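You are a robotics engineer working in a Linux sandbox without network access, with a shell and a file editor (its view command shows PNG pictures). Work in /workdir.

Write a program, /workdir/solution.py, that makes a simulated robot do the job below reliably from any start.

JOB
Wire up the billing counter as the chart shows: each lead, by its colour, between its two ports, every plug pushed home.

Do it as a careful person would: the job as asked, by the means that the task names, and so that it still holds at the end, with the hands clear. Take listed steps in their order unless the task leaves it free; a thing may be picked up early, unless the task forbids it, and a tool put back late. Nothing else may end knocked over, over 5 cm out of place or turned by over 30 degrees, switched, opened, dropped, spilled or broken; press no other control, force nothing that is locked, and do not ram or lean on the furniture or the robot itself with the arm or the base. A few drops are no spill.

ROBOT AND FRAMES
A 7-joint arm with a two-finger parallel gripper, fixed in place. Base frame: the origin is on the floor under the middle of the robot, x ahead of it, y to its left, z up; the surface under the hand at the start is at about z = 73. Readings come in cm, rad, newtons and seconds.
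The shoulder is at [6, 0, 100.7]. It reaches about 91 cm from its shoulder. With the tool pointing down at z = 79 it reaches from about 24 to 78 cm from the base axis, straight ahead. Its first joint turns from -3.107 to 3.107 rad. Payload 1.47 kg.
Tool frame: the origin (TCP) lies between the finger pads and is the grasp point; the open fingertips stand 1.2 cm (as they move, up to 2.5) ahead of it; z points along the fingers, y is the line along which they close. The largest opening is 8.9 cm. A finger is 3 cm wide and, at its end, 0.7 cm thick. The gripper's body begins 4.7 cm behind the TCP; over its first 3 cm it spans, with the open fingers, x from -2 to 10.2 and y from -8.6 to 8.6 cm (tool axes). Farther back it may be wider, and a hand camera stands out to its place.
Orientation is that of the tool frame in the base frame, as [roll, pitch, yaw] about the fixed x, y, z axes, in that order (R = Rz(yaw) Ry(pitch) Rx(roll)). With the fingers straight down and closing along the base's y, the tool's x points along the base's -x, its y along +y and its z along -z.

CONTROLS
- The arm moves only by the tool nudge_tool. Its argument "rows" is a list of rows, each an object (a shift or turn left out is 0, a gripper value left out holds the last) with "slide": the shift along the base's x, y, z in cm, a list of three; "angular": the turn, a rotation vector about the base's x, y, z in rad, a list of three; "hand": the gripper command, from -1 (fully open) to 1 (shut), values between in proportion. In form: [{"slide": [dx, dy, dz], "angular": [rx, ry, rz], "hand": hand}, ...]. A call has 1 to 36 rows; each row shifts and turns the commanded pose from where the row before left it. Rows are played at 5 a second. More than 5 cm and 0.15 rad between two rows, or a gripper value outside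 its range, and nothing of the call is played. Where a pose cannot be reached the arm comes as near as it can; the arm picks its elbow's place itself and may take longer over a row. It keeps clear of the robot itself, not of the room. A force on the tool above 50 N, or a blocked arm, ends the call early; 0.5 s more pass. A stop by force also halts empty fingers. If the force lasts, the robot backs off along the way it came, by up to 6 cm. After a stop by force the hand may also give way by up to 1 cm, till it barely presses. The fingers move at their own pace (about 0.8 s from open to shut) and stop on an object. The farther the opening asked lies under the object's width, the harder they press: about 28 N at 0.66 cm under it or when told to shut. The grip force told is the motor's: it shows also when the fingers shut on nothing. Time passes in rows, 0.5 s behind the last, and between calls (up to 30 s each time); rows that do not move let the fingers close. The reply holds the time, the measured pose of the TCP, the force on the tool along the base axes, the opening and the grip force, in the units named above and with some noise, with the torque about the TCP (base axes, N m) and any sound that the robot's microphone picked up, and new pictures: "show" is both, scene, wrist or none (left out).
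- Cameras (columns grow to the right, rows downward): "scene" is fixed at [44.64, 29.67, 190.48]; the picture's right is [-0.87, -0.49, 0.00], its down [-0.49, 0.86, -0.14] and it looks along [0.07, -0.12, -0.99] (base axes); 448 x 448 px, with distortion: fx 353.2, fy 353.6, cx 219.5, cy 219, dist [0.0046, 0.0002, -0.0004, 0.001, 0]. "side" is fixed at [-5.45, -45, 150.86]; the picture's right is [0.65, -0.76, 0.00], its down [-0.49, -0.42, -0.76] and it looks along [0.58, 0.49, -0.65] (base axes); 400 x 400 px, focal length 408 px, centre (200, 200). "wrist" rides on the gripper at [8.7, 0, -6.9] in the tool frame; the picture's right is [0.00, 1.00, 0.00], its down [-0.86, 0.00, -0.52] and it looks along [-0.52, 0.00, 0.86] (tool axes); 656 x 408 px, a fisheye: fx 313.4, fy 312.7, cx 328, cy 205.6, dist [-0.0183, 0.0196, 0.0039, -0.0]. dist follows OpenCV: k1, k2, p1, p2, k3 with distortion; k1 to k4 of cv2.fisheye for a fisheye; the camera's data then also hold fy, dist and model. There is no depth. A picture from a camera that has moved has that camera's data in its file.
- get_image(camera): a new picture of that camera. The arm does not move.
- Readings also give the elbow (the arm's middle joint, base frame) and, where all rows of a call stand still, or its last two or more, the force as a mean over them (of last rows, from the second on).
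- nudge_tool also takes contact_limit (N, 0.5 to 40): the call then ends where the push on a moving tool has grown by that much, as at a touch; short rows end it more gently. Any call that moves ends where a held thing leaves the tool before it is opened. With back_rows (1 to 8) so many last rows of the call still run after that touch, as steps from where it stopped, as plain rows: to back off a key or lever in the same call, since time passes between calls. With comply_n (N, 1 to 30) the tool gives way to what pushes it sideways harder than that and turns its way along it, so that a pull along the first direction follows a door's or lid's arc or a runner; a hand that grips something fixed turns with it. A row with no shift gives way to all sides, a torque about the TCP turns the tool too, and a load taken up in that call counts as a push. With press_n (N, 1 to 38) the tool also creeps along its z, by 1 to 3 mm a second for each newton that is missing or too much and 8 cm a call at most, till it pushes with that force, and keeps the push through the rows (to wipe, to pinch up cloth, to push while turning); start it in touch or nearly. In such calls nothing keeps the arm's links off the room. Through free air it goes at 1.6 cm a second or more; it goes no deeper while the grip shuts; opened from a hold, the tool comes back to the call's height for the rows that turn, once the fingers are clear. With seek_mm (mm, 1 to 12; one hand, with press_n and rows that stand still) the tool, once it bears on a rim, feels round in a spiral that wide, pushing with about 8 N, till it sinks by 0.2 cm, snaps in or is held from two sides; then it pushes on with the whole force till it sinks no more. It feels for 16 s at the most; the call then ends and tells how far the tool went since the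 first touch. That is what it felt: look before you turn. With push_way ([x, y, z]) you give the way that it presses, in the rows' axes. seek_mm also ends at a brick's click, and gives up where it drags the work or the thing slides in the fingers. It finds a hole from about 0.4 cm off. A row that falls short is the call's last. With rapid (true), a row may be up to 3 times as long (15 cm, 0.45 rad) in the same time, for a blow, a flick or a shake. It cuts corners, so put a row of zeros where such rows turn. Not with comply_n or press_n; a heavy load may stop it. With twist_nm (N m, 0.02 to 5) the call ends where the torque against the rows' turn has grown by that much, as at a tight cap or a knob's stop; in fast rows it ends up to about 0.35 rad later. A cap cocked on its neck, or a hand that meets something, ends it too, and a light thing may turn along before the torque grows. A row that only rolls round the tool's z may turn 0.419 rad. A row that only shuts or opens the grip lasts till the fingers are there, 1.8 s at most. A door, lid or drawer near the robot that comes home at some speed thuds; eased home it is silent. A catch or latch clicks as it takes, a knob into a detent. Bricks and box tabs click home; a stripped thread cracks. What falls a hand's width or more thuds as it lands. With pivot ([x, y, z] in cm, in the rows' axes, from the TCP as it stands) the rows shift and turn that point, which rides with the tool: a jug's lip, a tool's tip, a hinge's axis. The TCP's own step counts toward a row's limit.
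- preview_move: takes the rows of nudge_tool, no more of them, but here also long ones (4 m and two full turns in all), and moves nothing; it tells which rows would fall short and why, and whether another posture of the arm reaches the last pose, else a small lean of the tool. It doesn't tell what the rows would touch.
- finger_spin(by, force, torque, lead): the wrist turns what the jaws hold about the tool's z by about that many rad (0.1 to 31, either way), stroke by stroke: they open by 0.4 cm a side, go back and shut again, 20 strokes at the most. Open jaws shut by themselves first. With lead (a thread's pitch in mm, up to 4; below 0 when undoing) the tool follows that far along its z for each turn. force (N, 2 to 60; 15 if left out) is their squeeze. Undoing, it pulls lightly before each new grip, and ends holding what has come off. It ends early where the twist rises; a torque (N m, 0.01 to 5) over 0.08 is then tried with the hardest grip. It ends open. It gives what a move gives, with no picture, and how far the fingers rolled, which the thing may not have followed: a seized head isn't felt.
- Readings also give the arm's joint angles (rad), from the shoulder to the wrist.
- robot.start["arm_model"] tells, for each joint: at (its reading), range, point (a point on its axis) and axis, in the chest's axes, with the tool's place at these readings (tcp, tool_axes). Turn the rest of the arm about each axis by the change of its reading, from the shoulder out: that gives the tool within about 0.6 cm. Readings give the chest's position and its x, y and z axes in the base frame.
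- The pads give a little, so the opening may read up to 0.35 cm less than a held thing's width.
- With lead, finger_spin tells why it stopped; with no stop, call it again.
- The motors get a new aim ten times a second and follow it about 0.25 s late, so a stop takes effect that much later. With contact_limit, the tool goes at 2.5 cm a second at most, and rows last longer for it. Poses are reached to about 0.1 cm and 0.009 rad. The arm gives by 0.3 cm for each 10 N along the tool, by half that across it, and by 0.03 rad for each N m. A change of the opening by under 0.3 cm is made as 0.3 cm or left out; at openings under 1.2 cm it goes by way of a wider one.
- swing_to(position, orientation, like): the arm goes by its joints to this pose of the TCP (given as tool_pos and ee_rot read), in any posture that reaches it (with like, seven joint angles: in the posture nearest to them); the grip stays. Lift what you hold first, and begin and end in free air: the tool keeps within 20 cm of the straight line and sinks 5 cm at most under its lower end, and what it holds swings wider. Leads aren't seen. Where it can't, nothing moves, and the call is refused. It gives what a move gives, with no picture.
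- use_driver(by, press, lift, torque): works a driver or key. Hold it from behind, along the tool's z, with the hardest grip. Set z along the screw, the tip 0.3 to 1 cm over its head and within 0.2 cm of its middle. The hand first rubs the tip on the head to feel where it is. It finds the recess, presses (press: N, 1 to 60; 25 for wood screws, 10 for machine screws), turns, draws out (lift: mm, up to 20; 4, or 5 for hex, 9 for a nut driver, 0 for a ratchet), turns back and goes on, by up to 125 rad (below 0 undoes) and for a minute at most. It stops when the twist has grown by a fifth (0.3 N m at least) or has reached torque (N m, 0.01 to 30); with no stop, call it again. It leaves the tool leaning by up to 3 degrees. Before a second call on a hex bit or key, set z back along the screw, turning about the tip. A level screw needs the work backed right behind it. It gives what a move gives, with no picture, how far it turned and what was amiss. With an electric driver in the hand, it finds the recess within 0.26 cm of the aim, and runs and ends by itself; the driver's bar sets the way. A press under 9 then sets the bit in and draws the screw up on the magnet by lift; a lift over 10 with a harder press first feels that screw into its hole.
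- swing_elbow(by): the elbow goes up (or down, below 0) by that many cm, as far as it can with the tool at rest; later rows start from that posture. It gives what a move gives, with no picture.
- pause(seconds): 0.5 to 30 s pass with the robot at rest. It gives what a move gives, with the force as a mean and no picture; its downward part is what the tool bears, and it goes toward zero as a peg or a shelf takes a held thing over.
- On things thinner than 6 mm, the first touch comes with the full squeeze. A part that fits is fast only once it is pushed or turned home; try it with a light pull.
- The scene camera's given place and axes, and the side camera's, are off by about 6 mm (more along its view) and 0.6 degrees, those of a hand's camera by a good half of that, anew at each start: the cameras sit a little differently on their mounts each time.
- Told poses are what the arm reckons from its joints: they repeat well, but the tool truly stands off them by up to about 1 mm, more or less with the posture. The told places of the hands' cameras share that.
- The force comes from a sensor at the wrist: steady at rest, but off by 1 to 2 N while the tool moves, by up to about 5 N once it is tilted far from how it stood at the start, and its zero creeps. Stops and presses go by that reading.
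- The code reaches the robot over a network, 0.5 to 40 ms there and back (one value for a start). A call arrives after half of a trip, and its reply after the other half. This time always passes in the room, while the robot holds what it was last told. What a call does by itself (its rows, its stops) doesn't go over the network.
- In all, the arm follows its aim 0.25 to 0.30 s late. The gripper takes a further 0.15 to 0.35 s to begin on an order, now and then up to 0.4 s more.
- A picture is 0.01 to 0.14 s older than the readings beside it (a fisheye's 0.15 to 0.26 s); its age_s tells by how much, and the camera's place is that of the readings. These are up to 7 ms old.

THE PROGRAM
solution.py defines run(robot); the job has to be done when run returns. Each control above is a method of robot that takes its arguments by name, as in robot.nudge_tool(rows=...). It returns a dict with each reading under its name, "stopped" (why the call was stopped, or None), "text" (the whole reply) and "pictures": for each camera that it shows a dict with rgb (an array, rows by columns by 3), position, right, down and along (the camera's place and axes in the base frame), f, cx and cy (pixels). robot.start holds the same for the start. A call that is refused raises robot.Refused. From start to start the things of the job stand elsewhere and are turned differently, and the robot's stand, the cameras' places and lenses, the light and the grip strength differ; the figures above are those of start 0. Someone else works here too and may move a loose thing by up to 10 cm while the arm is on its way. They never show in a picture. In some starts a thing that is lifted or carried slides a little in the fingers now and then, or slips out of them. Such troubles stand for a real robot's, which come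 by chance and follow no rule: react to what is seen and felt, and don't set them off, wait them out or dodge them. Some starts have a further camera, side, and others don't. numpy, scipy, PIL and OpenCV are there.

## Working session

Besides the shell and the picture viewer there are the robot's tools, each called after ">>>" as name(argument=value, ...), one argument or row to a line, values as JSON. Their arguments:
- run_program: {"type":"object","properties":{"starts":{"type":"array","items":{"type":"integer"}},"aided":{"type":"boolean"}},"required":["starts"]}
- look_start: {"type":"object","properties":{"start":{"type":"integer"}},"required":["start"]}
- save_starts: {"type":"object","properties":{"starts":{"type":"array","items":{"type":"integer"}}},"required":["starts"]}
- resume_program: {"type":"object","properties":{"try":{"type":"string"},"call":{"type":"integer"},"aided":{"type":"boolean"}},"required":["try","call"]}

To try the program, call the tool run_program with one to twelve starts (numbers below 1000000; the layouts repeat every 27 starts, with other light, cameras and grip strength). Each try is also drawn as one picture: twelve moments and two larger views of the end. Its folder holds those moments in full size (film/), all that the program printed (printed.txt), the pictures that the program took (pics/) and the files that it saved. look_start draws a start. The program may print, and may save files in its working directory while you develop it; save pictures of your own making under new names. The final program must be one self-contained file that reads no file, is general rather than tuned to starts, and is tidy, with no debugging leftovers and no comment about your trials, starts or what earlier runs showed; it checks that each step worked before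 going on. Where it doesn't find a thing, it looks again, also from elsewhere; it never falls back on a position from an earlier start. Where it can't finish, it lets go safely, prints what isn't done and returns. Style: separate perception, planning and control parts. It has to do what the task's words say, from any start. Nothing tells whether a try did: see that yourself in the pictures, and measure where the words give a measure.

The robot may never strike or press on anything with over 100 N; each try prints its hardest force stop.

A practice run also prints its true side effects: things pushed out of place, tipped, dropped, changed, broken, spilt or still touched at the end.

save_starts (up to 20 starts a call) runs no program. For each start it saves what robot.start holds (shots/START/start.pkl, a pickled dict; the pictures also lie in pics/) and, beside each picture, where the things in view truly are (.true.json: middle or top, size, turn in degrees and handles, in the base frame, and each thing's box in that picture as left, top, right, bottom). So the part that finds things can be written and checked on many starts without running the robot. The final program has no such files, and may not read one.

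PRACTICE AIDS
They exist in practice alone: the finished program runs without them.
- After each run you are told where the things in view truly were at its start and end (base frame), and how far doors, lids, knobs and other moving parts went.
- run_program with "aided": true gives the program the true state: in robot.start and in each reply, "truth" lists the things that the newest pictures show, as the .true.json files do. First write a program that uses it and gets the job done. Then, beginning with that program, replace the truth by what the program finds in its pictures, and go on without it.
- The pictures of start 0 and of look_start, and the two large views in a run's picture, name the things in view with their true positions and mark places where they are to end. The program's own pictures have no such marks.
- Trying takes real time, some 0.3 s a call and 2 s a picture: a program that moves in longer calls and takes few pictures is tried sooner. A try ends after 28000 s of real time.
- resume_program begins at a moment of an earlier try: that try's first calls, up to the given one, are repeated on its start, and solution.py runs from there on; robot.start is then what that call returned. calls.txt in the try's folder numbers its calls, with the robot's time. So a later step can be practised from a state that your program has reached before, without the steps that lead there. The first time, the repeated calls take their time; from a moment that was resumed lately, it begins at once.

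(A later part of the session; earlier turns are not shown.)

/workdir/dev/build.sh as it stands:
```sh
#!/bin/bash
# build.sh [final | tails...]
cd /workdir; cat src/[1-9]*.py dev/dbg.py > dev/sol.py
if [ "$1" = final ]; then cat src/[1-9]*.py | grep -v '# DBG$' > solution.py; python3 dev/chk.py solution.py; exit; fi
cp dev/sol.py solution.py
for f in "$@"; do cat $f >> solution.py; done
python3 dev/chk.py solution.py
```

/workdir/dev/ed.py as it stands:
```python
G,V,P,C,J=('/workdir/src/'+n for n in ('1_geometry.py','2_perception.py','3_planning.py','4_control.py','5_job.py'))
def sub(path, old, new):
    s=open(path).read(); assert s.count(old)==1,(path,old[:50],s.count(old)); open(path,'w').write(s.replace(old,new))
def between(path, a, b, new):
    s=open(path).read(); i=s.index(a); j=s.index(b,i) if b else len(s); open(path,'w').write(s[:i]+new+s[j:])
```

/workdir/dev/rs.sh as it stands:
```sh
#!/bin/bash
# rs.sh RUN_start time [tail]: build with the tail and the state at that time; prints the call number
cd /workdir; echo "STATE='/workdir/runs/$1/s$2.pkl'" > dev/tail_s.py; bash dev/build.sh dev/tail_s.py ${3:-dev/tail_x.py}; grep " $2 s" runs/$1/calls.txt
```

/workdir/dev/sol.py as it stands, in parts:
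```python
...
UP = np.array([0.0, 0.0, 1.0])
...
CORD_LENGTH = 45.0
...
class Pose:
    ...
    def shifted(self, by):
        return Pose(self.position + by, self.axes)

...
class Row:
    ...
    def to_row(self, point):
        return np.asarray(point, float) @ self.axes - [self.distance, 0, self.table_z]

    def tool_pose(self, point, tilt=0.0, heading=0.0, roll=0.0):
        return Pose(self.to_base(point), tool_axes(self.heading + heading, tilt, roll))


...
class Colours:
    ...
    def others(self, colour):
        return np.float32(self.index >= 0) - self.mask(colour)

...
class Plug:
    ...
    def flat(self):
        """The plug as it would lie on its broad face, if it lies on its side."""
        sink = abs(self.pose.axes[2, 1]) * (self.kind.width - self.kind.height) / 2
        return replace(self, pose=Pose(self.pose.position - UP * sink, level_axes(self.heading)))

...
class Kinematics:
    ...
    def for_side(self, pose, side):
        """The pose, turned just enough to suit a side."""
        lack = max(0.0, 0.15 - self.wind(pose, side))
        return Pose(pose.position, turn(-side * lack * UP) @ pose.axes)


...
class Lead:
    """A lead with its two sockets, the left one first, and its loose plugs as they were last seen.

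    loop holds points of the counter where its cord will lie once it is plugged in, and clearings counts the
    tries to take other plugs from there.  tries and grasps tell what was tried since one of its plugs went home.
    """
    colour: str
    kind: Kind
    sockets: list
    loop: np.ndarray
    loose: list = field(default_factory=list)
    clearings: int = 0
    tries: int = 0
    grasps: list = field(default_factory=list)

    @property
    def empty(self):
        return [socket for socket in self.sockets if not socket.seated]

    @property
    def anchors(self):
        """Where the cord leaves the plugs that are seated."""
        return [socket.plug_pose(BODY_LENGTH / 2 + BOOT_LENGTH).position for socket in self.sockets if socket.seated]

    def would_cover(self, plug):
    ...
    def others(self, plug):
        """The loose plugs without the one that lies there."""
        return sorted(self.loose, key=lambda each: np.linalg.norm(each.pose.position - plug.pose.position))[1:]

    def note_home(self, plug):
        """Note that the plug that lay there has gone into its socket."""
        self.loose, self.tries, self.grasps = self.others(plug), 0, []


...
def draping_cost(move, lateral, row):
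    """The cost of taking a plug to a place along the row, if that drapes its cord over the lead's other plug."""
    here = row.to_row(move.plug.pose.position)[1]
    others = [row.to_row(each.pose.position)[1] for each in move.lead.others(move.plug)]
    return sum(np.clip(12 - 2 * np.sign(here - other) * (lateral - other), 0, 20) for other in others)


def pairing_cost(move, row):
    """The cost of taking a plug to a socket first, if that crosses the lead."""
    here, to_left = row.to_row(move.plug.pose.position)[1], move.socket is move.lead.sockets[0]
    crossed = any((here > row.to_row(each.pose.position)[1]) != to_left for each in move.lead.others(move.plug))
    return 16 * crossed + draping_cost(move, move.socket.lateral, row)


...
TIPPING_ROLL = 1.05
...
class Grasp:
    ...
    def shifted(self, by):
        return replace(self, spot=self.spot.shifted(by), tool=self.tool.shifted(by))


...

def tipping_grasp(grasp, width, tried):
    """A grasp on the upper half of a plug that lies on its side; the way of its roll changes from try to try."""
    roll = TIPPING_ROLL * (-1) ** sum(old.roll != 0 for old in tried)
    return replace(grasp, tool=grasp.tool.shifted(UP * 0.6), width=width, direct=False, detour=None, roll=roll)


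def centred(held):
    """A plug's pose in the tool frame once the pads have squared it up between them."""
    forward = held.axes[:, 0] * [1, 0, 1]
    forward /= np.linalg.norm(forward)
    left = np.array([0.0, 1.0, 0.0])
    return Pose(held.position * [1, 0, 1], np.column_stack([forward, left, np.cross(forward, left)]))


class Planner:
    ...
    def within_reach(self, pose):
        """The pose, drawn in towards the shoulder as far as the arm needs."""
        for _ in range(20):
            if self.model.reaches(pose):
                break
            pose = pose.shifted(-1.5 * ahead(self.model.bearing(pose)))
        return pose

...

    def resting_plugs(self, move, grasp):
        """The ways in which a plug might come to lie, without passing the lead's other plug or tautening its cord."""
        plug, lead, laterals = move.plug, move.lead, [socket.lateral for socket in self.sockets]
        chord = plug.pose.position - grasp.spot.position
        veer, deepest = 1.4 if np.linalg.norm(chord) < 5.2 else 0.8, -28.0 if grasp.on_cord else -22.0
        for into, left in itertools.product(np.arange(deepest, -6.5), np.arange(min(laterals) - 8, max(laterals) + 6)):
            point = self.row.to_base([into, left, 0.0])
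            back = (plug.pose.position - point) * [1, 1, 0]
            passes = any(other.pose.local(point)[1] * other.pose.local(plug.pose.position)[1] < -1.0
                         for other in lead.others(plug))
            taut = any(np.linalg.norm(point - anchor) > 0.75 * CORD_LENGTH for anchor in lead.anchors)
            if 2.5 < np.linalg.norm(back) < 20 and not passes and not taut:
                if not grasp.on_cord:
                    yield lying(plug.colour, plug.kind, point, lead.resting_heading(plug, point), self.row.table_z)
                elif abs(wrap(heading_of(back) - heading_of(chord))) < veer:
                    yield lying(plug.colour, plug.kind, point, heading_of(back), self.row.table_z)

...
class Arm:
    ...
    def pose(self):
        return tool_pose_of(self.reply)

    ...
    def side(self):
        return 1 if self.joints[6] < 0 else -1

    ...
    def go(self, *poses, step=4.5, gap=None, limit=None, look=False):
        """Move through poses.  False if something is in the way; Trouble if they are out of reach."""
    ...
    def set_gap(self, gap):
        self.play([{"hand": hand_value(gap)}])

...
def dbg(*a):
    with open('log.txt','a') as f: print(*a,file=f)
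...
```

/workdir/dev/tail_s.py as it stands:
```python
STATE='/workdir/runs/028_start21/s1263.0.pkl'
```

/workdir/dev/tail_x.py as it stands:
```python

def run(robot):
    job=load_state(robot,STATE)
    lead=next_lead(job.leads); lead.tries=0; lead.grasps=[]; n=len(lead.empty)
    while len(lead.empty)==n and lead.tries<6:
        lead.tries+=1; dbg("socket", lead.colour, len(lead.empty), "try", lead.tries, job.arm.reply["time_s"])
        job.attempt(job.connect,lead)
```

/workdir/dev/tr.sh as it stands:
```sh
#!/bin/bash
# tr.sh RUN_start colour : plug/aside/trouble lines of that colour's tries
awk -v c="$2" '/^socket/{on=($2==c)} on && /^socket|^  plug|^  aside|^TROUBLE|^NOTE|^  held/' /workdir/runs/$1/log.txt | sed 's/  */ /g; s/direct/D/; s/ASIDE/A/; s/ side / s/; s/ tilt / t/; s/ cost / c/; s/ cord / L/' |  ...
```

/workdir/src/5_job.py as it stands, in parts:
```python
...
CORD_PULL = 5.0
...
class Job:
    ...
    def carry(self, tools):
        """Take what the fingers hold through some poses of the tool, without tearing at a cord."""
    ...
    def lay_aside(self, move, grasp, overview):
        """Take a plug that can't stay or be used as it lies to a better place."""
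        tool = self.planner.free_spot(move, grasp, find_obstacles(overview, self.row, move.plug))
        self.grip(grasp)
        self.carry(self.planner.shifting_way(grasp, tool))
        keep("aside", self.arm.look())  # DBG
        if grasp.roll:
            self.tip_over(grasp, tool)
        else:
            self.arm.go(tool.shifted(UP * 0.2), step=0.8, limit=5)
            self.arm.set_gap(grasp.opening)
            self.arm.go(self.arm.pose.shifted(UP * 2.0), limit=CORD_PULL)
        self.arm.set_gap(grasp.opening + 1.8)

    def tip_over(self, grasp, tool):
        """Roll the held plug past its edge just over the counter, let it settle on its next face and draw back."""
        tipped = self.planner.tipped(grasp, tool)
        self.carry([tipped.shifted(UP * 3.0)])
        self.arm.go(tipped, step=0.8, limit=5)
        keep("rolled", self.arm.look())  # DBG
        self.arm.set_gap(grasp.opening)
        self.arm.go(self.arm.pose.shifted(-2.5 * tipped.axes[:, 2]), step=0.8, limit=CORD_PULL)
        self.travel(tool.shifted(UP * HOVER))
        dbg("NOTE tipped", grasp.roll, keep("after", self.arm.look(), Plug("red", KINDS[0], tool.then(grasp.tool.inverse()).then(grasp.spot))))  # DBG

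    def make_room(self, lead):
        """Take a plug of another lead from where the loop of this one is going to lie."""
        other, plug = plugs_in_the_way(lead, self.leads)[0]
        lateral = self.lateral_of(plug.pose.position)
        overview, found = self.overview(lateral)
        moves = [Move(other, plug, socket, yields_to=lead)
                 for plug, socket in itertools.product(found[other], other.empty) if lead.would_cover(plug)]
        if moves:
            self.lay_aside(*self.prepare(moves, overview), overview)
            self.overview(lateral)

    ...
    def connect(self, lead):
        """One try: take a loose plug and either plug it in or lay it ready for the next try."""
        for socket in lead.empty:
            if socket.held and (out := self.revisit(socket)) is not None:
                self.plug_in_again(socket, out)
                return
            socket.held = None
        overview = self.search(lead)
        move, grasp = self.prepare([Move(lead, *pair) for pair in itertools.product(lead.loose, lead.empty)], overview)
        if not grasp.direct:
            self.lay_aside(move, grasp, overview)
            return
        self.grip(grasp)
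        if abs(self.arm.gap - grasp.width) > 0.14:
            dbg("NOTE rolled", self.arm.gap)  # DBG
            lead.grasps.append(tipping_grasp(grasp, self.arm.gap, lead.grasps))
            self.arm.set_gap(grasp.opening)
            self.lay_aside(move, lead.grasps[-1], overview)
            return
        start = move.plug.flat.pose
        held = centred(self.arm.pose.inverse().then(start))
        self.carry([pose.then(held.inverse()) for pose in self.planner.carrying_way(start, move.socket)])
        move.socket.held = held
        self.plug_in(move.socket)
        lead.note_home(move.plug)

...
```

View /workdir/tmp/s.png

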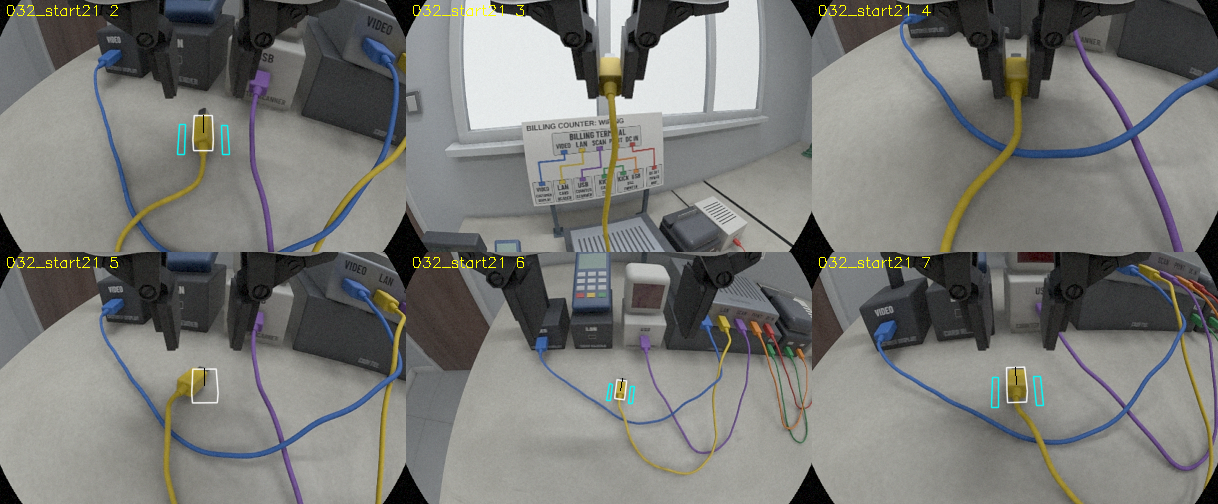

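```bash
cd /workdir/dev; python3 - <<'E'
from ed import *
between(P,'def tipping_grasp(grasp','def centred(held):','''def tipping_grasp(grasp, width, number):
    """A grasp on the upper half of a plug that lies on its side; the way of its roll changes with the try's number."""
    return replace(grasp, tool=grasp.tool.shifted(UP * 0.6), width=width, direct=False, detour=None,
                   roll=TIPPING_ROLL * (-1) ** (number // 2))


''')
sub(P,'''    tries to take other plugs from there.  tries and grasps tell what was tried since one of its plugs went home.
''','''    tries to take other plugs from there.  Since one of its plugs last went home, tries and grasps tell what
    was tried, and rolled where a plug was found on its side.
''')
sub(P,'''    grasps: list = field(default_factory=list)

''','''    grasps: list = field(default_factory=list)
    rolled: list = field(default_factory=list)

''')
sub(P,'''    def note_home(self, plug):
        """Note that the plug that lay there has gone into its socket."""
        self.loose, self.tries, self.grasps = self.others(plug), 0, []
''','''    def times_rolled(self, plug):
        return sum(plug not in self.others(old) for old in self.rolled)

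    def note_home(self, plug):
        """Note that the plug that lay there has gone into its socket."""
        self.loose, self.tries, self.grasps, self.rolled = self.others(plug), 0, [], []
''')
sub(P,'''    """The cost of taking a plug to a socket first, if that crosses the lead."""''','''    """The cost of taking a plug to a socket first, if that crosses the lead or the plug has been on its side."""''')
sub(P,'''    return 16 * crossed + draping_cost(move, move.socket.lateral, row)''','''    return 16 * crossed + draping_cost(move, move.socket.lateral, row) + 8 * move.lead.times_rolled(move.plug)''')
sub(P,'''    def resting_plugs(self, move, grasp):''','''    def hanging_way(self, lead, grasp):
        """Poses of the tool that take a plug, nose up, to above the lead's seated plug, and on until the cord is taut."""
        _, left, height = self.row.to_row(lead.anchors[0])
        poses = (self.row.tool_pose([-11.0, left, height + part * CORD_LENGTH], 0.75) for part in (0.5, 1.1))
        return [grasp.tool.shifted(UP * 10.0)] + [self.within_reach(self.model.for_side(pose, grasp.side)) for pose in poses]

    def resting_plugs(self, move, grasp):''')
between(J,'''        if grasp.roll:
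            self.tip_over''','''    def tip_over(self''','''        if grasp.roll:
            self.tip_over(grasp, tool)
        else:
            self.put_down(grasp, tool)

    def put_down(self, grasp, tool):
        self.arm.go(tool.shifted(UP * 0.2), step=0.8, limit=5)
        self.arm.set_gap(grasp.opening)
        self.arm.go(self.arm.pose.shifted(UP * 2.0), limit=CORD_PULL)
        self.arm.set_gap(grasp.opening + 1.8)

''')
sub(J,'''    def make_room(self, lead):''','''    def draw_taut(self, lead, grasp):
        """Lift the held plug until its cord is just taut, which takes the kinks out, and put it back."""
        *way, top = self.planner.hanging_way(lead, grasp)
        self.carry(way)
        for _ in range(4):
            if self.arm.go(top, step=1.0, limit=1.5) or np.linalg.norm(self.arm.pull) > 1.1:
                break
        dbg("NOTE taut", self.row.to_row(self.arm.pose.position), self.arm.pull)  # DBG
        self.carry([*way[::-1], grasp.tool.shifted(UP * 3.0)])
        self.put_down(grasp, grasp.tool)

    def turn_over(self, move, grasp, overview):
        """Get a plug that the fingers found on its side to lie flat.  If tipping it over fails, a kink holds it."""
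        lead, width = move.lead, self.arm.gap
        dbg("NOTE rolled", width)  # DBG
        lead.grasps.remove(grasp) if grasp in lead.grasps else None
        lead.rolled.append(move.plug)
        if lead.anchors and len(lead.rolled) % 2 == 0:
            self.draw_taut(lead, grasp)
        else:
            self.arm.set_gap(grasp.opening)
            self.lay_aside(move, tipping_grasp(grasp, width, len(lead.rolled)), overview)

    def make_room(self, lead):'''.replace("lead.grasps.remove(grasp) if grasp in lead.grasps else None","lead.grasps.remove(grasp)"))
between(J,'''            dbg("NOTE rolled", self.arm.gap)''','''        start = move.plug.flat.pose''','''            self.turn_over(move, grasp, overview)
            return
''')
E
grep -n "def between" -A6 ed.py; cd ..; bash dev/rs.sh 028_start21 1263.0; grep -n "def tip_over" -B12 -A3 src/5_job.py | head -30
```

```text
4:def between(path, a, b, new):
5-    s=open(path).read(); i=s.index(a); j=s.index(b,i) if b else len(s); open(path,'w').write(s[:i]+new+s[j:])
482 1263.0 s nudge_tool
272-        keep("aside", self.arm.look())  # DBG
273-        if grasp.roll:
274-            self.tip_over(grasp, tool)
275-        else:
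276-            self.put_down(grasp, tool)
277-
278-    def put_down(self, grasp, tool):
279-        self.arm.go(tool.shifted(UP * 0.2), step=0.8, limit=5)
280-        self.arm.set_gap(grasp.opening)
281-        self.arm.go(self.arm.pose.shifted(UP * 2.0), limit=CORD_PULL)
282-        self.arm.set_gap(grasp.opening + 1.8)
283-
284:    def tip_over(self, grasp, tool):
285-        """Roll the held plug past its edge just over the counter, let it settle on its next face and draw back."""
286-        tipped = self.planner.tipped(grasp, tool)
287-        self.carry([tipped.shifted(UP * 3.0)])
```

```bash
cd /workdir/dev; python3 - <<'E'
from ed import *
sub(J,'''        self.carry(way)
        for _ in range(4):
            if self.arm.go(top, step=1.0, limit=1.5) or np.linalg.norm(self.arm.pull) > 1.1:
''','''        self.carry(way)
        slack = self.arm.force
        for _ in range(4):
            if self.arm.go(top, step=1.0, limit=1.5) or np.linalg.norm(self.arm.force - slack) > 1.0:
''')
E
cd ..; bash dev/rs.sh 028_start21 1263.0
```

```text
482 1263.0 s nudge_tool
```

>>> resume_program(
  try="028_start21",
  call=482,
)

```text
start 21: the program ran to its end; ended at 1477 s after 81 calls; force stops 0; side effects: none; picture: runs/033_start21/film.png
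truly, at the start (base frame, cm): yellow lead middle [38.1, 50.1, 73.3]; yellow plug middle [51.3, 55.6, 73.7], turned -82.0 degrees; yellow plug middle [52.3, 48.4, 73.7], turned -82.0 degrees; blue lead middle [33.0, 38.7, 73.3]; blue plug middle [46.3, 43.2, 73.6], turned -86.0 degrees; blue plug middle [46.8, 36.0, 73.6], turned -86.0 degrees; purple lead middle [33.1, 26.0, 73.3]; purple plug middle [46.4, 21.2, 73.6], turned -125.0 degrees; purple plug middle [42.3, 15.3, 73.6], turned -125.0 degrees; green lead middle [32.5, 2.6, 73.3]; green plug middle [45.5, 8.3, 73.7], turned -81.0 degrees; green plug middle [46.7, 1.2, 73.7], turned -81.0 degrees; red lead middle [31.8, -16.2, 73.3]; red plug middle [42.0, -6.6, 73.7], turned -62.0 degrees; red plug middle [45.5, -12.9, 73.7], turned -62.0 degrees; orange lead middle [30.5, -29.6, 73.3]
truly, at the end (base frame, cm): yellow lead middle [43.4, 32.8, 77.5]; yellow plug middle [55.1, 44.5, 77.1], turned -90.0 degrees; yellow plug middle [55.1, 20.3, 83.4], turned -92.0 degrees; blue lead middle [45.2, 36.7, 76.8]; blue plug middle [54.8, 54.3, 77.0], turned -86.0 degrees; blue plug middle [54.9, 24.4, 83.4], turned -90.0 degrees; purple lead middle [42.6, 24.2, 76.6]; purple plug middle [54.9, 34.5, 76.9], turned -90.0 degrees; purple plug middle [54.9, 16.0, 83.4], turned -90.0 degrees; green lead middle [41.6, -2.6, 74.6]; green plug middle [55.1, 1.8, 77.0], turned -90.0 degrees; green plug middle [55.1, -6.5, 77.0], turned -90.0 degrees; red lead middle [45.1, -7.8, 76.6]; red plug middle [55.0, 7.6, 83.4], turned -90.0 degrees; red plug middle [54.9, -24.5, 76.9], turned -91.0 degrees; orange lead middle [43.2, 0.2, 76.9]
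```

```bash
cd /workdir; bash dev/tr.sh 033_start21 yellow | cut -c1-110 | grep -v "^ plug.*A c"
```

```text
socket yellow 1 try 1 1263.0
 plug [-7.19 38.14] 0.38 0.77 L36 -> 45 D c1.4 at -0.6 w1.7 o3.3 s1 t0.25 k 1
 plug [-7.11 38.36] 0.38 0.8 L36 -> 45 D c1.4 at -0.6 w1.7 o3.3 s1 t0.25 k 2
NOTE rolled 1.48
 aside to [-7. 41.67] 0.5 c2.2 turn -0.24
NOTE tipped 1.05 5
socket yellow 1 try 2 1326.6
 plug [-5.03 42.38] 0.66 0.75 L36 -> 45 D c1.4 at -0.6 w1.7 o3.3 s1 t0.25 k 6
 plug [-4.95 42.63] 0.65 0.81 L36 -> 45 D c1.4 at -0.6 w1.7 o3.3 s1 t0.25 k 7
NOTE rolled 1.48
NOTE taut [-11.1 20.3 56.33] [ 0.2 0.1 -1.4]
socket yellow 1 try 3 1414.5
 plug [-5.42 43.95] 0.08 0.81 L36 -> 45 D c1.4 at -0.6 w1.7 o3.3 s1 t0.25 k 8
 plug [-5.3 43.99] 0.13 0.77 L36 -> 45 D c1.4 at -0.6 w1.7 o3.3 s1 t0.25 k 9
 held [0.1 0.24] drop -0.45 pitch -0.25 fit 0.71 port [0.01 0.04] 0.92 k 10
```

```bash
cd /workdir; bash dev/build.sh; cp -r src dev/src_034
```

```text
unused ['load_state']
```

>>> run_program(
  starts=[27,28,29,30,31,32,33,34,35,36,37,38],
)

```text
start 27: the program ran to its end; ended at 1118 s after 400 calls; force stops 0; side effects: none; picture: runs/034_start27/film.png
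truly, at the start (base frame, cm): yellow lead middle [34.6, 40.2, 73.4]; yellow plug middle [46.5, 48.9, 73.7], turned -66.0 degrees; yellow plug middle [48.0, 42.4, 73.8], turned -64.0 degrees; blue lead middle [42.4, 34.3, 73.3]; blue plug middle [56.4, 34.1, 73.6], turned -101.0 degrees; blue plug middle [54.6, 27.2, 73.6], turned -106.0 degrees; purple lead middle [36.5, 10.2, 73.4]; purple plug middle [49.9, 14.7, 73.6], turned -86.0 degrees; purple plug middle [50.2, 7.5, 73.6], turned -85.0 degrees; green lead middle [42.5, 4.1, 73.3]; green plug middle [56.6, 1.9, 73.7], turned -114.0 degrees; green plug middle [53.7, -4.7, 73.7], turned -114.0 degrees; red lead middle [35.6, -16.6, 73.3]; red plug middle [46.8, -8.1, 73.7], turned -68.0 degrees; red plug middle [49.6, -14.7, 73.7], turned -68.0 degrees; orange lead middle [34.1, -26.5, 73.3]
truly, at the end (base frame, cm): yellow lead middle [48.3, 26.4, 76.6]; yellow plug middle [60.1, 39.4, 77.0], turned -88.0 degrees; yellow plug middle [60.1, 15.2, 83.4], turned -91.0 degrees; blue lead middle [49.4, 33.6, 76.6]; blue plug middle [59.9, 49.4, 76.9], turned -89.0 degrees; blue plug middle [59.9, 19.4, 83.4], turned -90.0 degrees; purple lead middle [47.6, 20.5, 76.9]; purple plug middle [59.9, 29.5, 77.0], turned -90.0 degrees; purple plug middle [59.9, 11.0, 83.3], turned -90.0 degrees; green lead middle [46.7, -6.0, 74.6]; green plug middle [60.1, -3.2, 77.0], turned -90.0 degrees; green plug middle [60.1, -11.5, 77.0], turned -91.0 degrees; red lead middle [51.5, -11.8, 76.6]; red plug middle [59.9, 2.6, 83.3], turned -89.0 degrees; red plug middle [60.0, -29.4, 77.0], turned -91.0 degrees; orange lead middle [48.5, -5.0, 76.4]
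All plugs are home.

start 28: the program ran to its end; ended at 1326 s after 452 calls; force stops 0; side effects: none; picture: runs/034_start28/film.png
truly, at the start (base frame, cm): yellow lead middle [43.4, 57.9, 73.3]; yellow plug middle [57.7, 58.4, 73.7], turned -103.0 degrees; yellow plug middle [56.1, 51.4, 73.7], turned -102.0 degrees; blue lead middle [38.5, 47.8, 73.3]; blue plug middle [51.5, 42.4, 73.6], turned -127.0 degrees; blue plug middle [47.1, 36.6, 73.6], turned -127.0 degrees; purple lead middle [38.6, 31.7, 73.3]; purple plug middle [52.0, 27.4, 73.6], turned -123.0 degrees; purple plug middle [48.1, 21.3, 73.6], turned -123.0 degrees; green lead middle [38.4, 14.4, 73.3]; green plug middle [52.6, 13.1, 73.7], turned -110.0 degrees; green plug middle [50.2, 6.3, 73.7], turned -110.0 degrees; red lead middle [38.6, -3.8, 73.3]; red plug middle [52.5, -5.8, 73.7], turned -113.0 degrees; red plug middle [49.7, -12.4, 73.7], turned -113.0 degrees; orange lead middle [43.0, -17.8, 73.3]
truly, at the end (base frame, cm): yellow lead middle [48.4, 31.5, 76.6]; yellow plug middle [60.1, 44.5, 76.9], turned -89.0 degrees; yellow plug middle [60.1, 20.2, 83.4], turned -90.0 degrees; blue lead middle [49.4, 38.9, 76.7]; blue plug middle [59.9, 54.5, 77.0], turned -89.0 degrees; blue plug middle [59.9, 24.5, 83.3], turned -91.0 degrees; purple lead middle [47.6, 23.8, 76.7]; purple plug middle [59.9, 34.5, 76.9], turned -88.0 degrees; purple plug middle [59.9, 16.1, 83.3], turned -91.0 degrees; green lead middle [46.6, -2.0, 74.7]; green plug middle [60.1, 1.8, 77.0], turned -90.0 degrees; green plug middle [60.1, -6.5, 77.0], turned -90.0 degrees; red lead middle [50.1, -7.8, 76.6]; red plug middle [60.0, 7.6, 83.4], turned -90.0 degrees; red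 plug middle [60.0, -24.5, 76.9], turned -90.0 degrees; orange lead middle [48.2, 0.2, 76.9]
Setback: no plug of the lead can be reached.
Setback: the yellow plug can't be reached.
Setback: the fingers did not close on the plug as planned.
All plugs are home.

start 29: the program ran to its end; ended at 1050 s after 394 calls; force stops 1, the hardest at 50 N; side effects: none; picture: runs/034_start29/film.png
truly, at the start (base frame, cm): yellow lead middle [40.1, 42.8, 73.3]; yellow plug middle [54.2, 44.9, 73.7], turned -96.0 degrees; yellow plug middle [53.4, 37.7, 73.7], turned -96.0 degrees; blue lead middle [42.1, 22.2, 73.3]; blue plug middle [55.4, 26.8, 73.6], turned -86.0 degrees; blue plug middle [56.0, 19.7, 73.6], turned -86.0 degrees; purple lead middle [39.1, 11.7, 73.3]; purple plug middle [53.1, 9.6, 73.6], turned -113.0 degrees; purple plug middle [50.2, 3.0, 73.6], turned -113.0 degrees; green lead middle [41.1, -6.2, 73.3]; green plug middle [54.6, -1.9, 73.7], turned -87.0 degrees; green plug middle [55.0, -9.1, 73.7], turned -87.0 degrees; red lead middle [38.7, -16.8, 73.4]; red plug middle [52.7, -12.8, 73.7], turned -91.0 degrees; red plug middle [51.8, -19.9, 73.7], turned -87.0 degrees; orange lead middle [36.3, -26.1, 73.4]
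truly, at the end (base frame, cm): yellow lead middle [48.2, 22.1, 76.8]; yellow plug middle [60.1, 34.5, 77.0], turned -89.0 degrees; yellow plug middle [60.1, 10.3, 83.4], turned -90.0 degrees; blue lead middle [49.5, 28.4, 76.7]; blue plug middle [59.9, 44.5, 77.0], turned -90.0 degrees; blue plug middle [59.9, 14.4, 83.4], turned -90.0 degrees; purple lead middle [47.5, 15.0, 76.9]; purple plug middle [59.9, 24.5, 77.0], turned -89.0 degrees; purple plug middle [59.9, 6.1, 83.3], turned -90.0 degrees; green lead middle [48.2, -8.0, 75.2]; green plug middle [60.1, -8.2, 77.0], turned -90.0 degrees; green plug middle [60.1, -16.4, 77.0], turned -92.0 degrees; red lead middle [56.6, -15.7, 77.7]; red plug middle [60.0, -2.4, 83.4], turned -90.0 degrees; red plug middle [59.9, -34.4, 77.0], turned -94.0 degrees; orange lead middle [53.1, -12.8, 77.5]
All plugs are home.

start 30: the program ran to its end; ended at 1488 s after 536 calls; force stops 0; side effects: none; picture: runs/034_start30/film.png
truly, at the start (base frame, cm): yellow lead middle [37.1, 39.3, 73.4]; yellow plug middle [48.2, 47.9, 73.7], turned -66.0 degrees; yellow plug middle [51.4, 41.5, 73.8], turned -67.0 degrees; blue lead middle [39.4, 36.9, 73.4]; blue plug middle [53.3, 33.6, 73.6], turned -115.0 degrees; blue plug middle [49.7, 27.4, 73.6], turned -121.0 degrees; purple lead middle [35.7, 21.8, 73.3]; purple plug middle [49.8, 21.2, 73.6], turned -107.0 degrees; purple plug middle [47.7, 14.3, 73.6], turned -107.0 degrees; green lead middle [27.5, 5.9, 73.3]; green plug middle [41.0, 10.1, 73.7], turned -87.0 degrees; green plug middle [41.4, 2.9, 73.7], turned -87.0 degrees; red lead middle [38.4, -13.6, 73.3]; red plug middle [51.9, -9.5, 73.7], turned -88.0 degrees; red plug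 middle [52.2, -16.7, 73.7], turned -88.0 degrees; orange lead middle [44.4, -43.0, 73.3]
truly, at the end (base frame, cm): yellow lead middle [43.3, 26.8, 76.5]; yellow plug middle [55.1, 39.5, 77.0], turned -88.0 degrees; yellow plug middle [55.1, 15.3, 83.4], turned -91.0 degrees; blue lead middle [44.5, 33.6, 76.6]; blue plug middle [54.9, 49.5, 77.0], turned -89.0 degrees; blue plug middle [54.9, 19.5, 83.3], turned -91.0 degrees; purple lead middle [42.5, 20.7, 76.8]; purple plug middle [54.9, 29.5, 77.0], turned -90.0 degrees; purple plug middle [54.9, 11.0, 83.3], turned -90.0 degrees; green lead middle [41.5, -7.8, 75.1]; green plug middle [55.1, -3.2, 77.0], turned -90.0 degrees; green plug middle [55.1, -11.5, 77.0], turned -90.0 degrees; red lead middle [45.3, -12.3, 76.4]; red plug middle [54.9, 2.7, 83.3], turned -92.0 degrees; red plug middle [54.9, -29.4, 76.9], turned -92.0 degrees; orange lead middle [43.3, -4.8, 76.3]
Setback: the fingers came down on something.
Setback: a pose was out of the arm's reach.
All plugs are home.

start 31: the program ran to its end; ended at 1017 s after 384 calls; force stops 0; side effects: none; picture: runs/034_start31/film.png
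truly, at the start (base frame, cm): yellow lead middle [29.9, 46.3, 73.3]; yellow plug middle [43.2, 51.4, 73.7], turned -84.0 degrees; yellow plug middle [44.0, 44.2, 73.7], turned -84.0 degrees; blue lead middle [35.0, 27.1, 73.3]; blue plug middle [47.9, 32.7, 73.6], turned -82.0 degrees; blue plug middle [49.0, 25.5, 73.6], turned -82.0 degrees; purple lead middle [31.3, 15.0, 73.3]; purple plug middle [44.7, 20.9, 73.6], turned -79.0 degrees; purple plug middle [44.7, 14.3, 73.6], turned -78.0 degrees; green lead middle [35.1, 6.1, 73.4]; green plug middle [49.3, 7.3, 73.7], turned -99.0 degrees; green plug middle [48.1, 0.4, 73.7], turned -105.0 degrees; red lead middle [35.4, -8.1, 73.3]; red plug middle [48.4, -13.6, 73.7], turned -128.0 degrees; red plug middle [44.0, -19.3, 73.7], turned -128.0 degrees; orange lead middle [37.5, -26.3, 73.3]
truly, at the end (base frame, cm): yellow lead middle [43.3, 28.0, 76.7]; yellow plug middle [55.1, 39.6, 77.0], turned -91.0 degrees; yellow plug middle [55.1, 15.3, 83.4], turned -90.0 degrees; blue lead middle [44.8, 33.1, 76.6]; blue plug middle [54.9, 49.5, 77.0], turned -89.0 degrees; blue plug middle [54.9, 19.4, 83.4], turned -90.0 degrees; purple lead middle [42.5, 19.6, 76.8]; purple plug middle [54.9, 29.5, 77.0], turned -89.0 degrees; purple plug middle [54.9, 11.0, 83.3], turned -91.0 degrees; green lead middle [41.6, -7.0, 74.7]; green plug middle [55.1, -3.2, 77.0], turned -90.0 degrees; green plug middle [55.1, -11.5, 77.0], turned -90.0 degrees; red lead middle [45.1, -12.8, 76.6]; red plug middle [55.0, 2.6, 83.4], turned -90.0 degrees; red plug middle [55.0, -29.5, 76.9], turned -91.0 degrees; orange lead middle [43.2, -5.0, 76.8]
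All plugs are home.

start 32: the program ran to its end; ended at 1299 s after 481 calls; force stops 0; side effects: none; picture: runs/034_start32/film.png
truly, at the start (base frame, cm): yellow lead middle [13.5, 47.1, 73.3]; yellow plug middle [12.0, 61.3, 73.7], turned -9.0 degrees; yellow plug middle [19.1, 60.3, 73.7], turned -9.0 degrees; blue lead middle [19.2, 34.5, 73.3]; blue plug middle [21.6, 49.0, 73.6], turned -19.0 degrees; blue plug middle [27.3, 45.0, 73.6], turned -27.0 degrees; purple lead middle [31.5, 34.2, 73.3]; purple plug middle [37.0, 47.1, 73.6], turned -36.0 degrees; purple plug middle [42.8, 42.8, 73.6], turned -42.0 degrees; green lead middle [38.0, 19.2, 73.3]; green plug middle [47.4, 29.9, 73.7], turned -56.0 degrees; green plug middle [51.4, 24.0, 73.7], turned -56.0 degrees; red lead middle [59.6, 8.6, 73.8]; red plug middle [59.5, 22.6, 73.7], turned -15.0 degrees; red plug middle [66.5, 20.7, 73.7], turned -15.0 degrees; orange lead middle [50.0, 4.3, 73.3]
truly, at the end (base frame, cm): yellow lead middle [28.8, 47.1, 76.9]; yellow plug middle [28.8, 63.4, 77.0], turned -44.0 degrees; yellow plug middle [45.9, 46.2, 83.4], turned -46.0 degrees; blue lead middle [26.1, 51.2, 76.6]; blue plug middle [21.5, 70.3, 77.0], turned -43.0 degrees; blue plug middle [42.8, 49.0, 83.4], turned -45.0 degrees; purple lead middle [34.0, 40.3, 76.6]; purple plug middle [35.7, 56.1, 77.0], turned -44.0 degrees; purple plug middle [48.7, 43.1, 83.3], turned -45.0 degrees; green lead middle [49.8, 26.0, 75.8]; green plug middle [58.9, 33.2, 77.0], turned -46.0 degrees; green plug middle [64.8, 27.3, 77.0], turned -46.0 degrees; red lead middle [57.7, 20.1, 77.1]; red plug middle [54.7, 37.2, 83.3], turned -45.0 degrees; red plug middle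 [77.4, 14.5, 77.0], turned -47.0 degrees; orange lead middle [53.5, 22.7, 77.3]
All plugs are home.

start 33: the program ran to its end; ended at 1115 s after 407 calls; force stops 0; side effects: none; picture: runs/034_start33/film.png
truly, at the start (base frame, cm): yellow lead middle [45.4, 31.9, 73.3]; yellow plug middle [54.1, 43.2, 73.7], turned -52.0 degrees; yellow plug middle [58.5, 37.6, 73.7], turned -52.0 degrees; blue lead middle [28.6, 14.4, 73.2]; blue plug middle [42.7, 14.7, 73.6], turned -103.0 degrees; blue plug middle [41.0, 7.8, 73.6], turned -104.0 degrees; purple lead middle [41.1, 8.2, 73.3]; purple plug middle [55.0, 10.5, 73.6], turned -95.0 degrees; purple plug middle [54.4, 3.3, 73.6], turned -95.0 degrees; green lead middle [42.9, -14.2, 73.7]; green plug middle [52.0, -3.5, 73.7], turned -55.0 degrees; green plug middle [56.1, -9.4, 73.7], turned -55.0 degrees; red lead middle [31.9, -16.0, 73.3]; red plug middle [45.8, -18.2, 73.7], turned -114.0 degrees; red plug middle [42.9, -24.8, 73.7], turned -114.0 degrees; orange lead middle [42.9, -35.6, 73.3]
truly, at the end (base frame, cm): yellow lead middle [48.9, 19.0, 76.4]; yellow plug middle [60.1, 29.6, 77.0], turned -91.0 degrees; yellow plug middle [60.1, 5.3, 83.4], turned -92.0 degrees; blue lead middle [49.3, 23.5, 76.9]; blue plug middle [59.9, 39.4, 77.0], turned -88.0 degrees; blue plug middle [59.9, 9.4, 83.3], turned -91.0 degrees; purple lead middle [47.6, 9.3, 76.7]; purple plug middle [59.9, 19.5, 76.9], turned -89.0 degrees; purple plug middle [59.9, 1.0, 83.3], turned -90.0 degrees; green lead middle [46.7, -17.3, 75.0]; green plug middle [60.1, -13.2, 77.0], turned -90.0 degrees; green plug middle [60.1, -21.5, 77.0], turned -91.0 degrees; red lead middle [50.1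, -22.8, 76.6]; red plug middle [60.0, -7.4, 83.4], turned -90.0 degrees; red plug middle [60.0, -39.4, 77.0], turned -91.0 degrees; orange lead middle [48.1, -15.3, 77.1]
All plugs are home.

start 34: the program ran to its end; ended at 1218 s after 439 calls; force stops 1, the hardest at 50 N; side effects: none; picture: runs/034_start34/film.png
truly, at the start (base frame, cm): yellow lead middle [-2.5, 60.3, 73.3]; yellow plug middle [8.6, 69.2, 73.7], turned -66.0 degrees; yellow plug middle [11.6, 62.7, 73.7], turned -66.0 degrees; blue lead middle [19.5, 47.6, 73.3]; blue plug middle [27.4, 59.3, 73.6], turned -49.0 degrees; blue plug middle [32.1, 53.8, 73.6], turned -49.0 degrees; purple lead middle [26.7, 35.9, 73.3]; purple plug middle [34.1, 47.9, 73.6], turned -46.0 degrees; purple plug middle [39.1, 42.6, 73.6], turned -46.0 degrees; green lead middle [37.2, 27.5, 73.3]; green plug middle [42.5, 40.7, 73.7], turned -37.0 degrees; green plug middle [48.3, 36.4, 73.7], turned -37.0 degrees; red lead middle [47.4, 13.6, 73.3]; red plug middle [53.8, 26.1, 73.7], turned -42.0 degrees; red plug middle [59.1, 21.3, 73.7], turned -42.0 degrees; orange lead middle [62.4, -5.0, 73.3]
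truly, at the end (base frame, cm): yellow lead middle [25.9, 49.4, 76.7]; yellow plug middle [25.2, 66.9, 76.9], turned -44.0 degrees; yellow plug middle [42.4, 49.8, 83.4], turned -45.0 degrees; blue lead middle [22.3, 55.4, 76.0]; blue plug middle [18.0, 73.8, 77.0], turned -44.0 degrees; blue plug middle [39.2, 52.6, 83.3], turned -46.0 degrees; purple lead middle [30.5, 43.9, 76.7]; purple plug middle [32.1, 59.7, 77.0], turned -44.0 degrees; purple plug middle [45.2, 46.6, 83.3], turned -45.0 degrees; green lead middle [49.0, 24.0, 74.7]; green plug middle [55.4, 36.7, 77.0], turned -45.0 degrees; green plug middle [61.3, 30.8, 77.0], turned -45.0 degrees; red lead middle [55.1, 22.8, 76.7]; red plug middle [51.2, 40.7, 83.4], turned -45.0 degrees; red plug middle [73.9, 18.0, 77.0], turned -46.0 degrees; orange lead middle [48.1, 27.2, 76.9]
Setback: the plug sits badly between the fingers.
All plugs are home.

start 35: the program ran to its end; ended at 1157 s after 436 calls; force stops 0; side effects: none; picture: runs/034_start35/film.png
truly, at the start (base frame, cm): yellow lead middle [31.2, 43.3, 73.3]; yellow plug middle [45.3, 45.8, 73.7], turned -94.0 degrees; yellow plug middle [44.7, 38.6, 73.7], turned -94.0 degrees; blue lead middle [34.2, 27.9, 73.4]; blue plug middle [48.3, 29.2, 73.6], turned -102.0 degrees; blue plug middle [46.9, 22.0, 73.6], turned -98.0 degrees; purple lead middle [43.8, 22.0, 73.3]; purple plug middle [58.0, 23.9, 73.6], turned -96.0 degrees; purple plug middle [56.6, 16.8, 73.6], turned -96.0 degrees; green lead middle [40.4, -5.6, 73.3]; green plug middle [53.7, -0.9, 73.7], turned -92.0 degrees; green plug middle [54.5, -8.3, 73.7], turned -84.0 degrees; red lead middle [30.1, -7.7, 73.3]; red plug middle [43.4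, -4.7, 73.7], turned -98.0 degrees; red plug middle [44.0, -12.2, 73.7], turned -92.0 degrees; orange lead middle [33.2, -27.6, 73.3]
truly, at the end (base frame, cm): yellow lead middle [48.2, 21.7, 76.9]; yellow plug middle [60.1, 34.5, 77.0], turned -90.0 degrees; yellow plug middle [60.1, 10.2, 83.4], turned -91.0 degrees; blue lead middle [49.6, 28.5, 76.4]; blue plug middle [59.9, 44.5, 77.0], turned -89.0 degrees; blue plug middle [59.9, 14.4, 83.3], turned -90.0 degrees; purple lead middle [47.5, 14.9, 76.9]; purple plug middle [59.9, 24.5, 77.0], turned -89.0 degrees; purple plug middle [59.9, 6.0, 83.3], turned -90.0 degrees; green lead middle [47.1, -15.3, 74.7]; green plug middle [60.1, -8.2, 77.0], turned -89.0 degrees; green plug middle [60.1, -16.5, 77.0], turned -89.0 degrees; red lead middle [50.4, -16.8, 76.9]; red plug middle [59.9, -2.4, 83.5], turned -90.0 degrees; red plug middle [59.9, -34.4, 77.0], turned -92.0 degrees; orange lead middle [48.2, -9.7, 77.0]
All plugs are home.

start 36: the program ran to its end; ended at 1765 s after 622 calls; force stops 0; side effects: none; picture: runs/034_start36/film.png
truly, at the start (base frame, cm): yellow lead middle [40.6, 47.0, 73.3]; yellow plug middle [54.9, 46.7, 73.7], turned -106.0 degrees; yellow plug middle [53.0, 39.8, 73.7], turned -106.0 degrees; blue lead middle [32.5, 27.4, 73.4]; blue plug middle [46.7, 27.7, 73.6], turned -104.0 degrees; blue plug middle [44.9, 20.7, 73.6], turned -104.0 degrees; purple lead middle [39.5, 17.5, 73.3]; purple plug middle [52.5, 13.3, 73.6], turned -126.0 degrees; purple plug middle [49.2, 6.9, 73.6], turned -123.0 degrees; green lead middle [34.1, -2.1, 73.3]; green plug middle [48.2, 0.5, 73.7], turned -94.0 degrees; green plug middle [47.6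, -6.7, 73.7], turned -95.0 degrees; red lead middle [46.3, -13.5, 73.3]; red plug middle [59.5, -18.6, 73.7], turned -126.0 degrees; red plug middle [55.3, -24.4, 73.7], turned -126.0 degrees; orange lead middle [34.7, -25.3, 73.3]
truly, at the end (base frame, cm): yellow lead middle [49.0, 22.2, 76.3]; yellow plug middle [60.1, 34.5, 77.0], turned -89.0 degrees; yellow plug middle [60.1, 10.3, 83.4], turned -91.0 degrees; blue lead middle [50.6, 27.0, 76.4]; blue plug middle [59.8, 44.5, 76.9], turned -88.0 degrees; blue plug middle [59.8, 14.5, 83.3], turned -91.0 degrees; purple lead middle [47.6, 14.4, 76.8]; purple plug middle [59.9, 24.5, 77.0], turned -89.0 degrees; purple plug middle [59.9, 6.0, 83.3], turned -90.0 degrees; green lead middle [46.6, -11.9, 74.7]; green plug middle [60.1, -8.2, 77.0], turned -90.0 degrees; green plug middle [60.1, -16.5, 77.0], turned -91.0 degrees; red lead middle [50.1, -17.8, 76.7]; red plug middle [60.0, -2.4, 83.4], turned -90.0 degrees; red plug middle [60.0, -34.4, 77.0], turned -91.0 degrees; orange lead middle [48.3, -9.9, 76.7]
Setback: the lead caught on something.
Setback: the fingers came down on something.
Setback: the fingers came down on something.
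Setback: the lead caught on something.
Setback: the lead caught on something.
Setback: the lead caught on something.
Setback: the lead caught on something.
All plugs are home.

start 37: the program ran to its end; ended at 1178 s after 421 calls; force stops 0; side effects: none; picture: runs/034_start37/film.png
truly, at the start (base frame, cm): yellow lead middle [41.8, 60.7, 73.3]; yellow plug middle [56.1, 61.1, 73.7], turned -103.0 degrees; yellow plug middle [54.4, 54.0, 73.7], turned -103.0 degrees; blue lead middle [40.8, 40.0, 73.3]; blue plug middle [54.5, 43.5, 73.6], turned -90.0 degrees; blue plug middle [54.4, 36.3, 73.6], turned -90.0 degrees; purple lead middle [42.1, 28.8, 73.3]; purple plug middle [56.1, 27.4, 73.6], turned -110.0 degrees; purple plug middle [53.6, 20.6, 73.6], turned -110.0 degrees; green lead middle [38.4, 13.5, 73.3]; green plug middle [52.5, 11.3, 73.7], turned -114.0 degrees; green plug middle [49.6, 4.7, 73.7], turned -114.0 degrees; red lead middle [35.4, 0.1, 73.3]; red plug middle [48.8, -4.0, 73.7], turned -121.0 degrees; red plug middle [45.3, -10.0, 73.7], turned -126.0 degrees; orange lead middle [42.6, -14.1, 73.3]
truly, at the end (base frame, cm): yellow lead middle [48.3, 31.7, 76.8]; yellow plug middle [60.1, 44.5, 77.0], turned -89.0 degrees; yellow plug middle [60.1, 20.3, 83.4], turned -90.0 degrees; blue lead middle [49.8, 38.2, 76.2]; blue plug middle [59.9, 54.5, 76.9], turned -89.0 degrees; blue plug middle [59.9, 24.4, 83.4], turned -90.0 degrees; purple lead middle [47.6, 24.3, 76.7]; purple plug middle [59.9, 34.5, 76.9], turned -89.0 degrees; purple plug middle [59.9, 16.0, 83.4], turned -90.0 degrees; green lead middle [46.6, -2.0, 74.7]; green plug middle [60.1, 1.9, 77.0], turned -90.0 degrees; green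 plug middle [60.1, -6.4, 77.0], turned -91.0 degrees; red lead middle [50.1, -7.8, 76.6]; red plug middle [59.9, 7.6, 83.3], turned -90.0 degrees; red plug middle [60.0, -24.5, 76.9], turned -90.0 degrees; orange lead middle [48.2, 0.1, 76.9]
All plugs are home.

start 38: the program ran to its end; ended at 1876 s after 710 calls; force stops 0; side effects: none; picture: runs/034_start38/film.png
truly, at the start (base frame, cm): yellow lead middle [29.8, 49.8, 73.3]; yellow plug middle [43.0, 44.3, 73.7], turned -127.0 degrees; yellow plug middle [38.6, 38.6, 73.7], turned -127.0 degrees; blue lead middle [25.8, 25.2, 73.4]; blue plug middle [39.8, 27.4, 73.7], turned -96.0 degrees; blue plug middle [39.0, 20.2, 73.6], turned -96.0 degrees; purple lead middle [37.4, 28.7, 73.3]; purple plug middle [51.0, 24.8, 73.6], turned -121.0 degrees; purple plug middle [47.3, 18.6, 73.6], turned -121.0 degrees; green lead middle [36.9, -7.2, 73.4]; green plug middle [48.6, 0.7, 73.7], turned -69.0 degrees; green plug middle [51.2, -6.0, 73.7], turned -74.0 degrees; red lead middle [37.7, -14.5, 73.4]; red plug middle [51.6, -18.9, 73.7], turned -112.0 degrees; red plug middle [47.1, -24.1, 73.7], turned -123.0 degrees; orange lead middle [22.7, -23.2, 73.1]
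truly, at the end (base frame, cm): yellow lead middle [43.3, 21.6, 76.7]; yellow plug middle [55.1, 34.5, 77.0], turned -89.0 degrees; yellow plug middle [55.1, 10.2, 83.4], turned -90.0 degrees; blue lead middle [44.4, 28.9, 76.7]; blue plug middle [54.9, 44.5, 76.9], turned -90.0 degrees; blue plug middle [54.9, 14.4, 83.3], turned -90.0 degrees; purple lead middle [42.6, 14.3, 76.7]; purple plug middle [54.9, 24.5, 77.0], turned -90.0 degrees; purple plug middle [54.9, 6.0, 83.4], turned -90.0 degrees; green lead middle [42.2, -14.5, 75.5]; green plug middle [55.1, -8.3, 77.0], turned -88.0 degrees; green plug middle [55.1, -16.5, 77.0], turned -90.0 degrees; red lead middle [45.2, -17.9, 76.9]; red plug middle [54.9, -2.4, 83.5], turned -90.0 degrees; red plug middle [55.0, -34.5, 77.0], turned -91.0 degrees; orange lead middle [43.2, -9.5, 76.7]
Setback: a pose was out of the arm's reach.
Setback: the lead caught on something.
Setback: the lead caught on something.
Setback: the fingers did not close on the plug as planned.
Setback: a red plug did not go into its port.
Setback: the lead caught on something.
All plugs are home.
```

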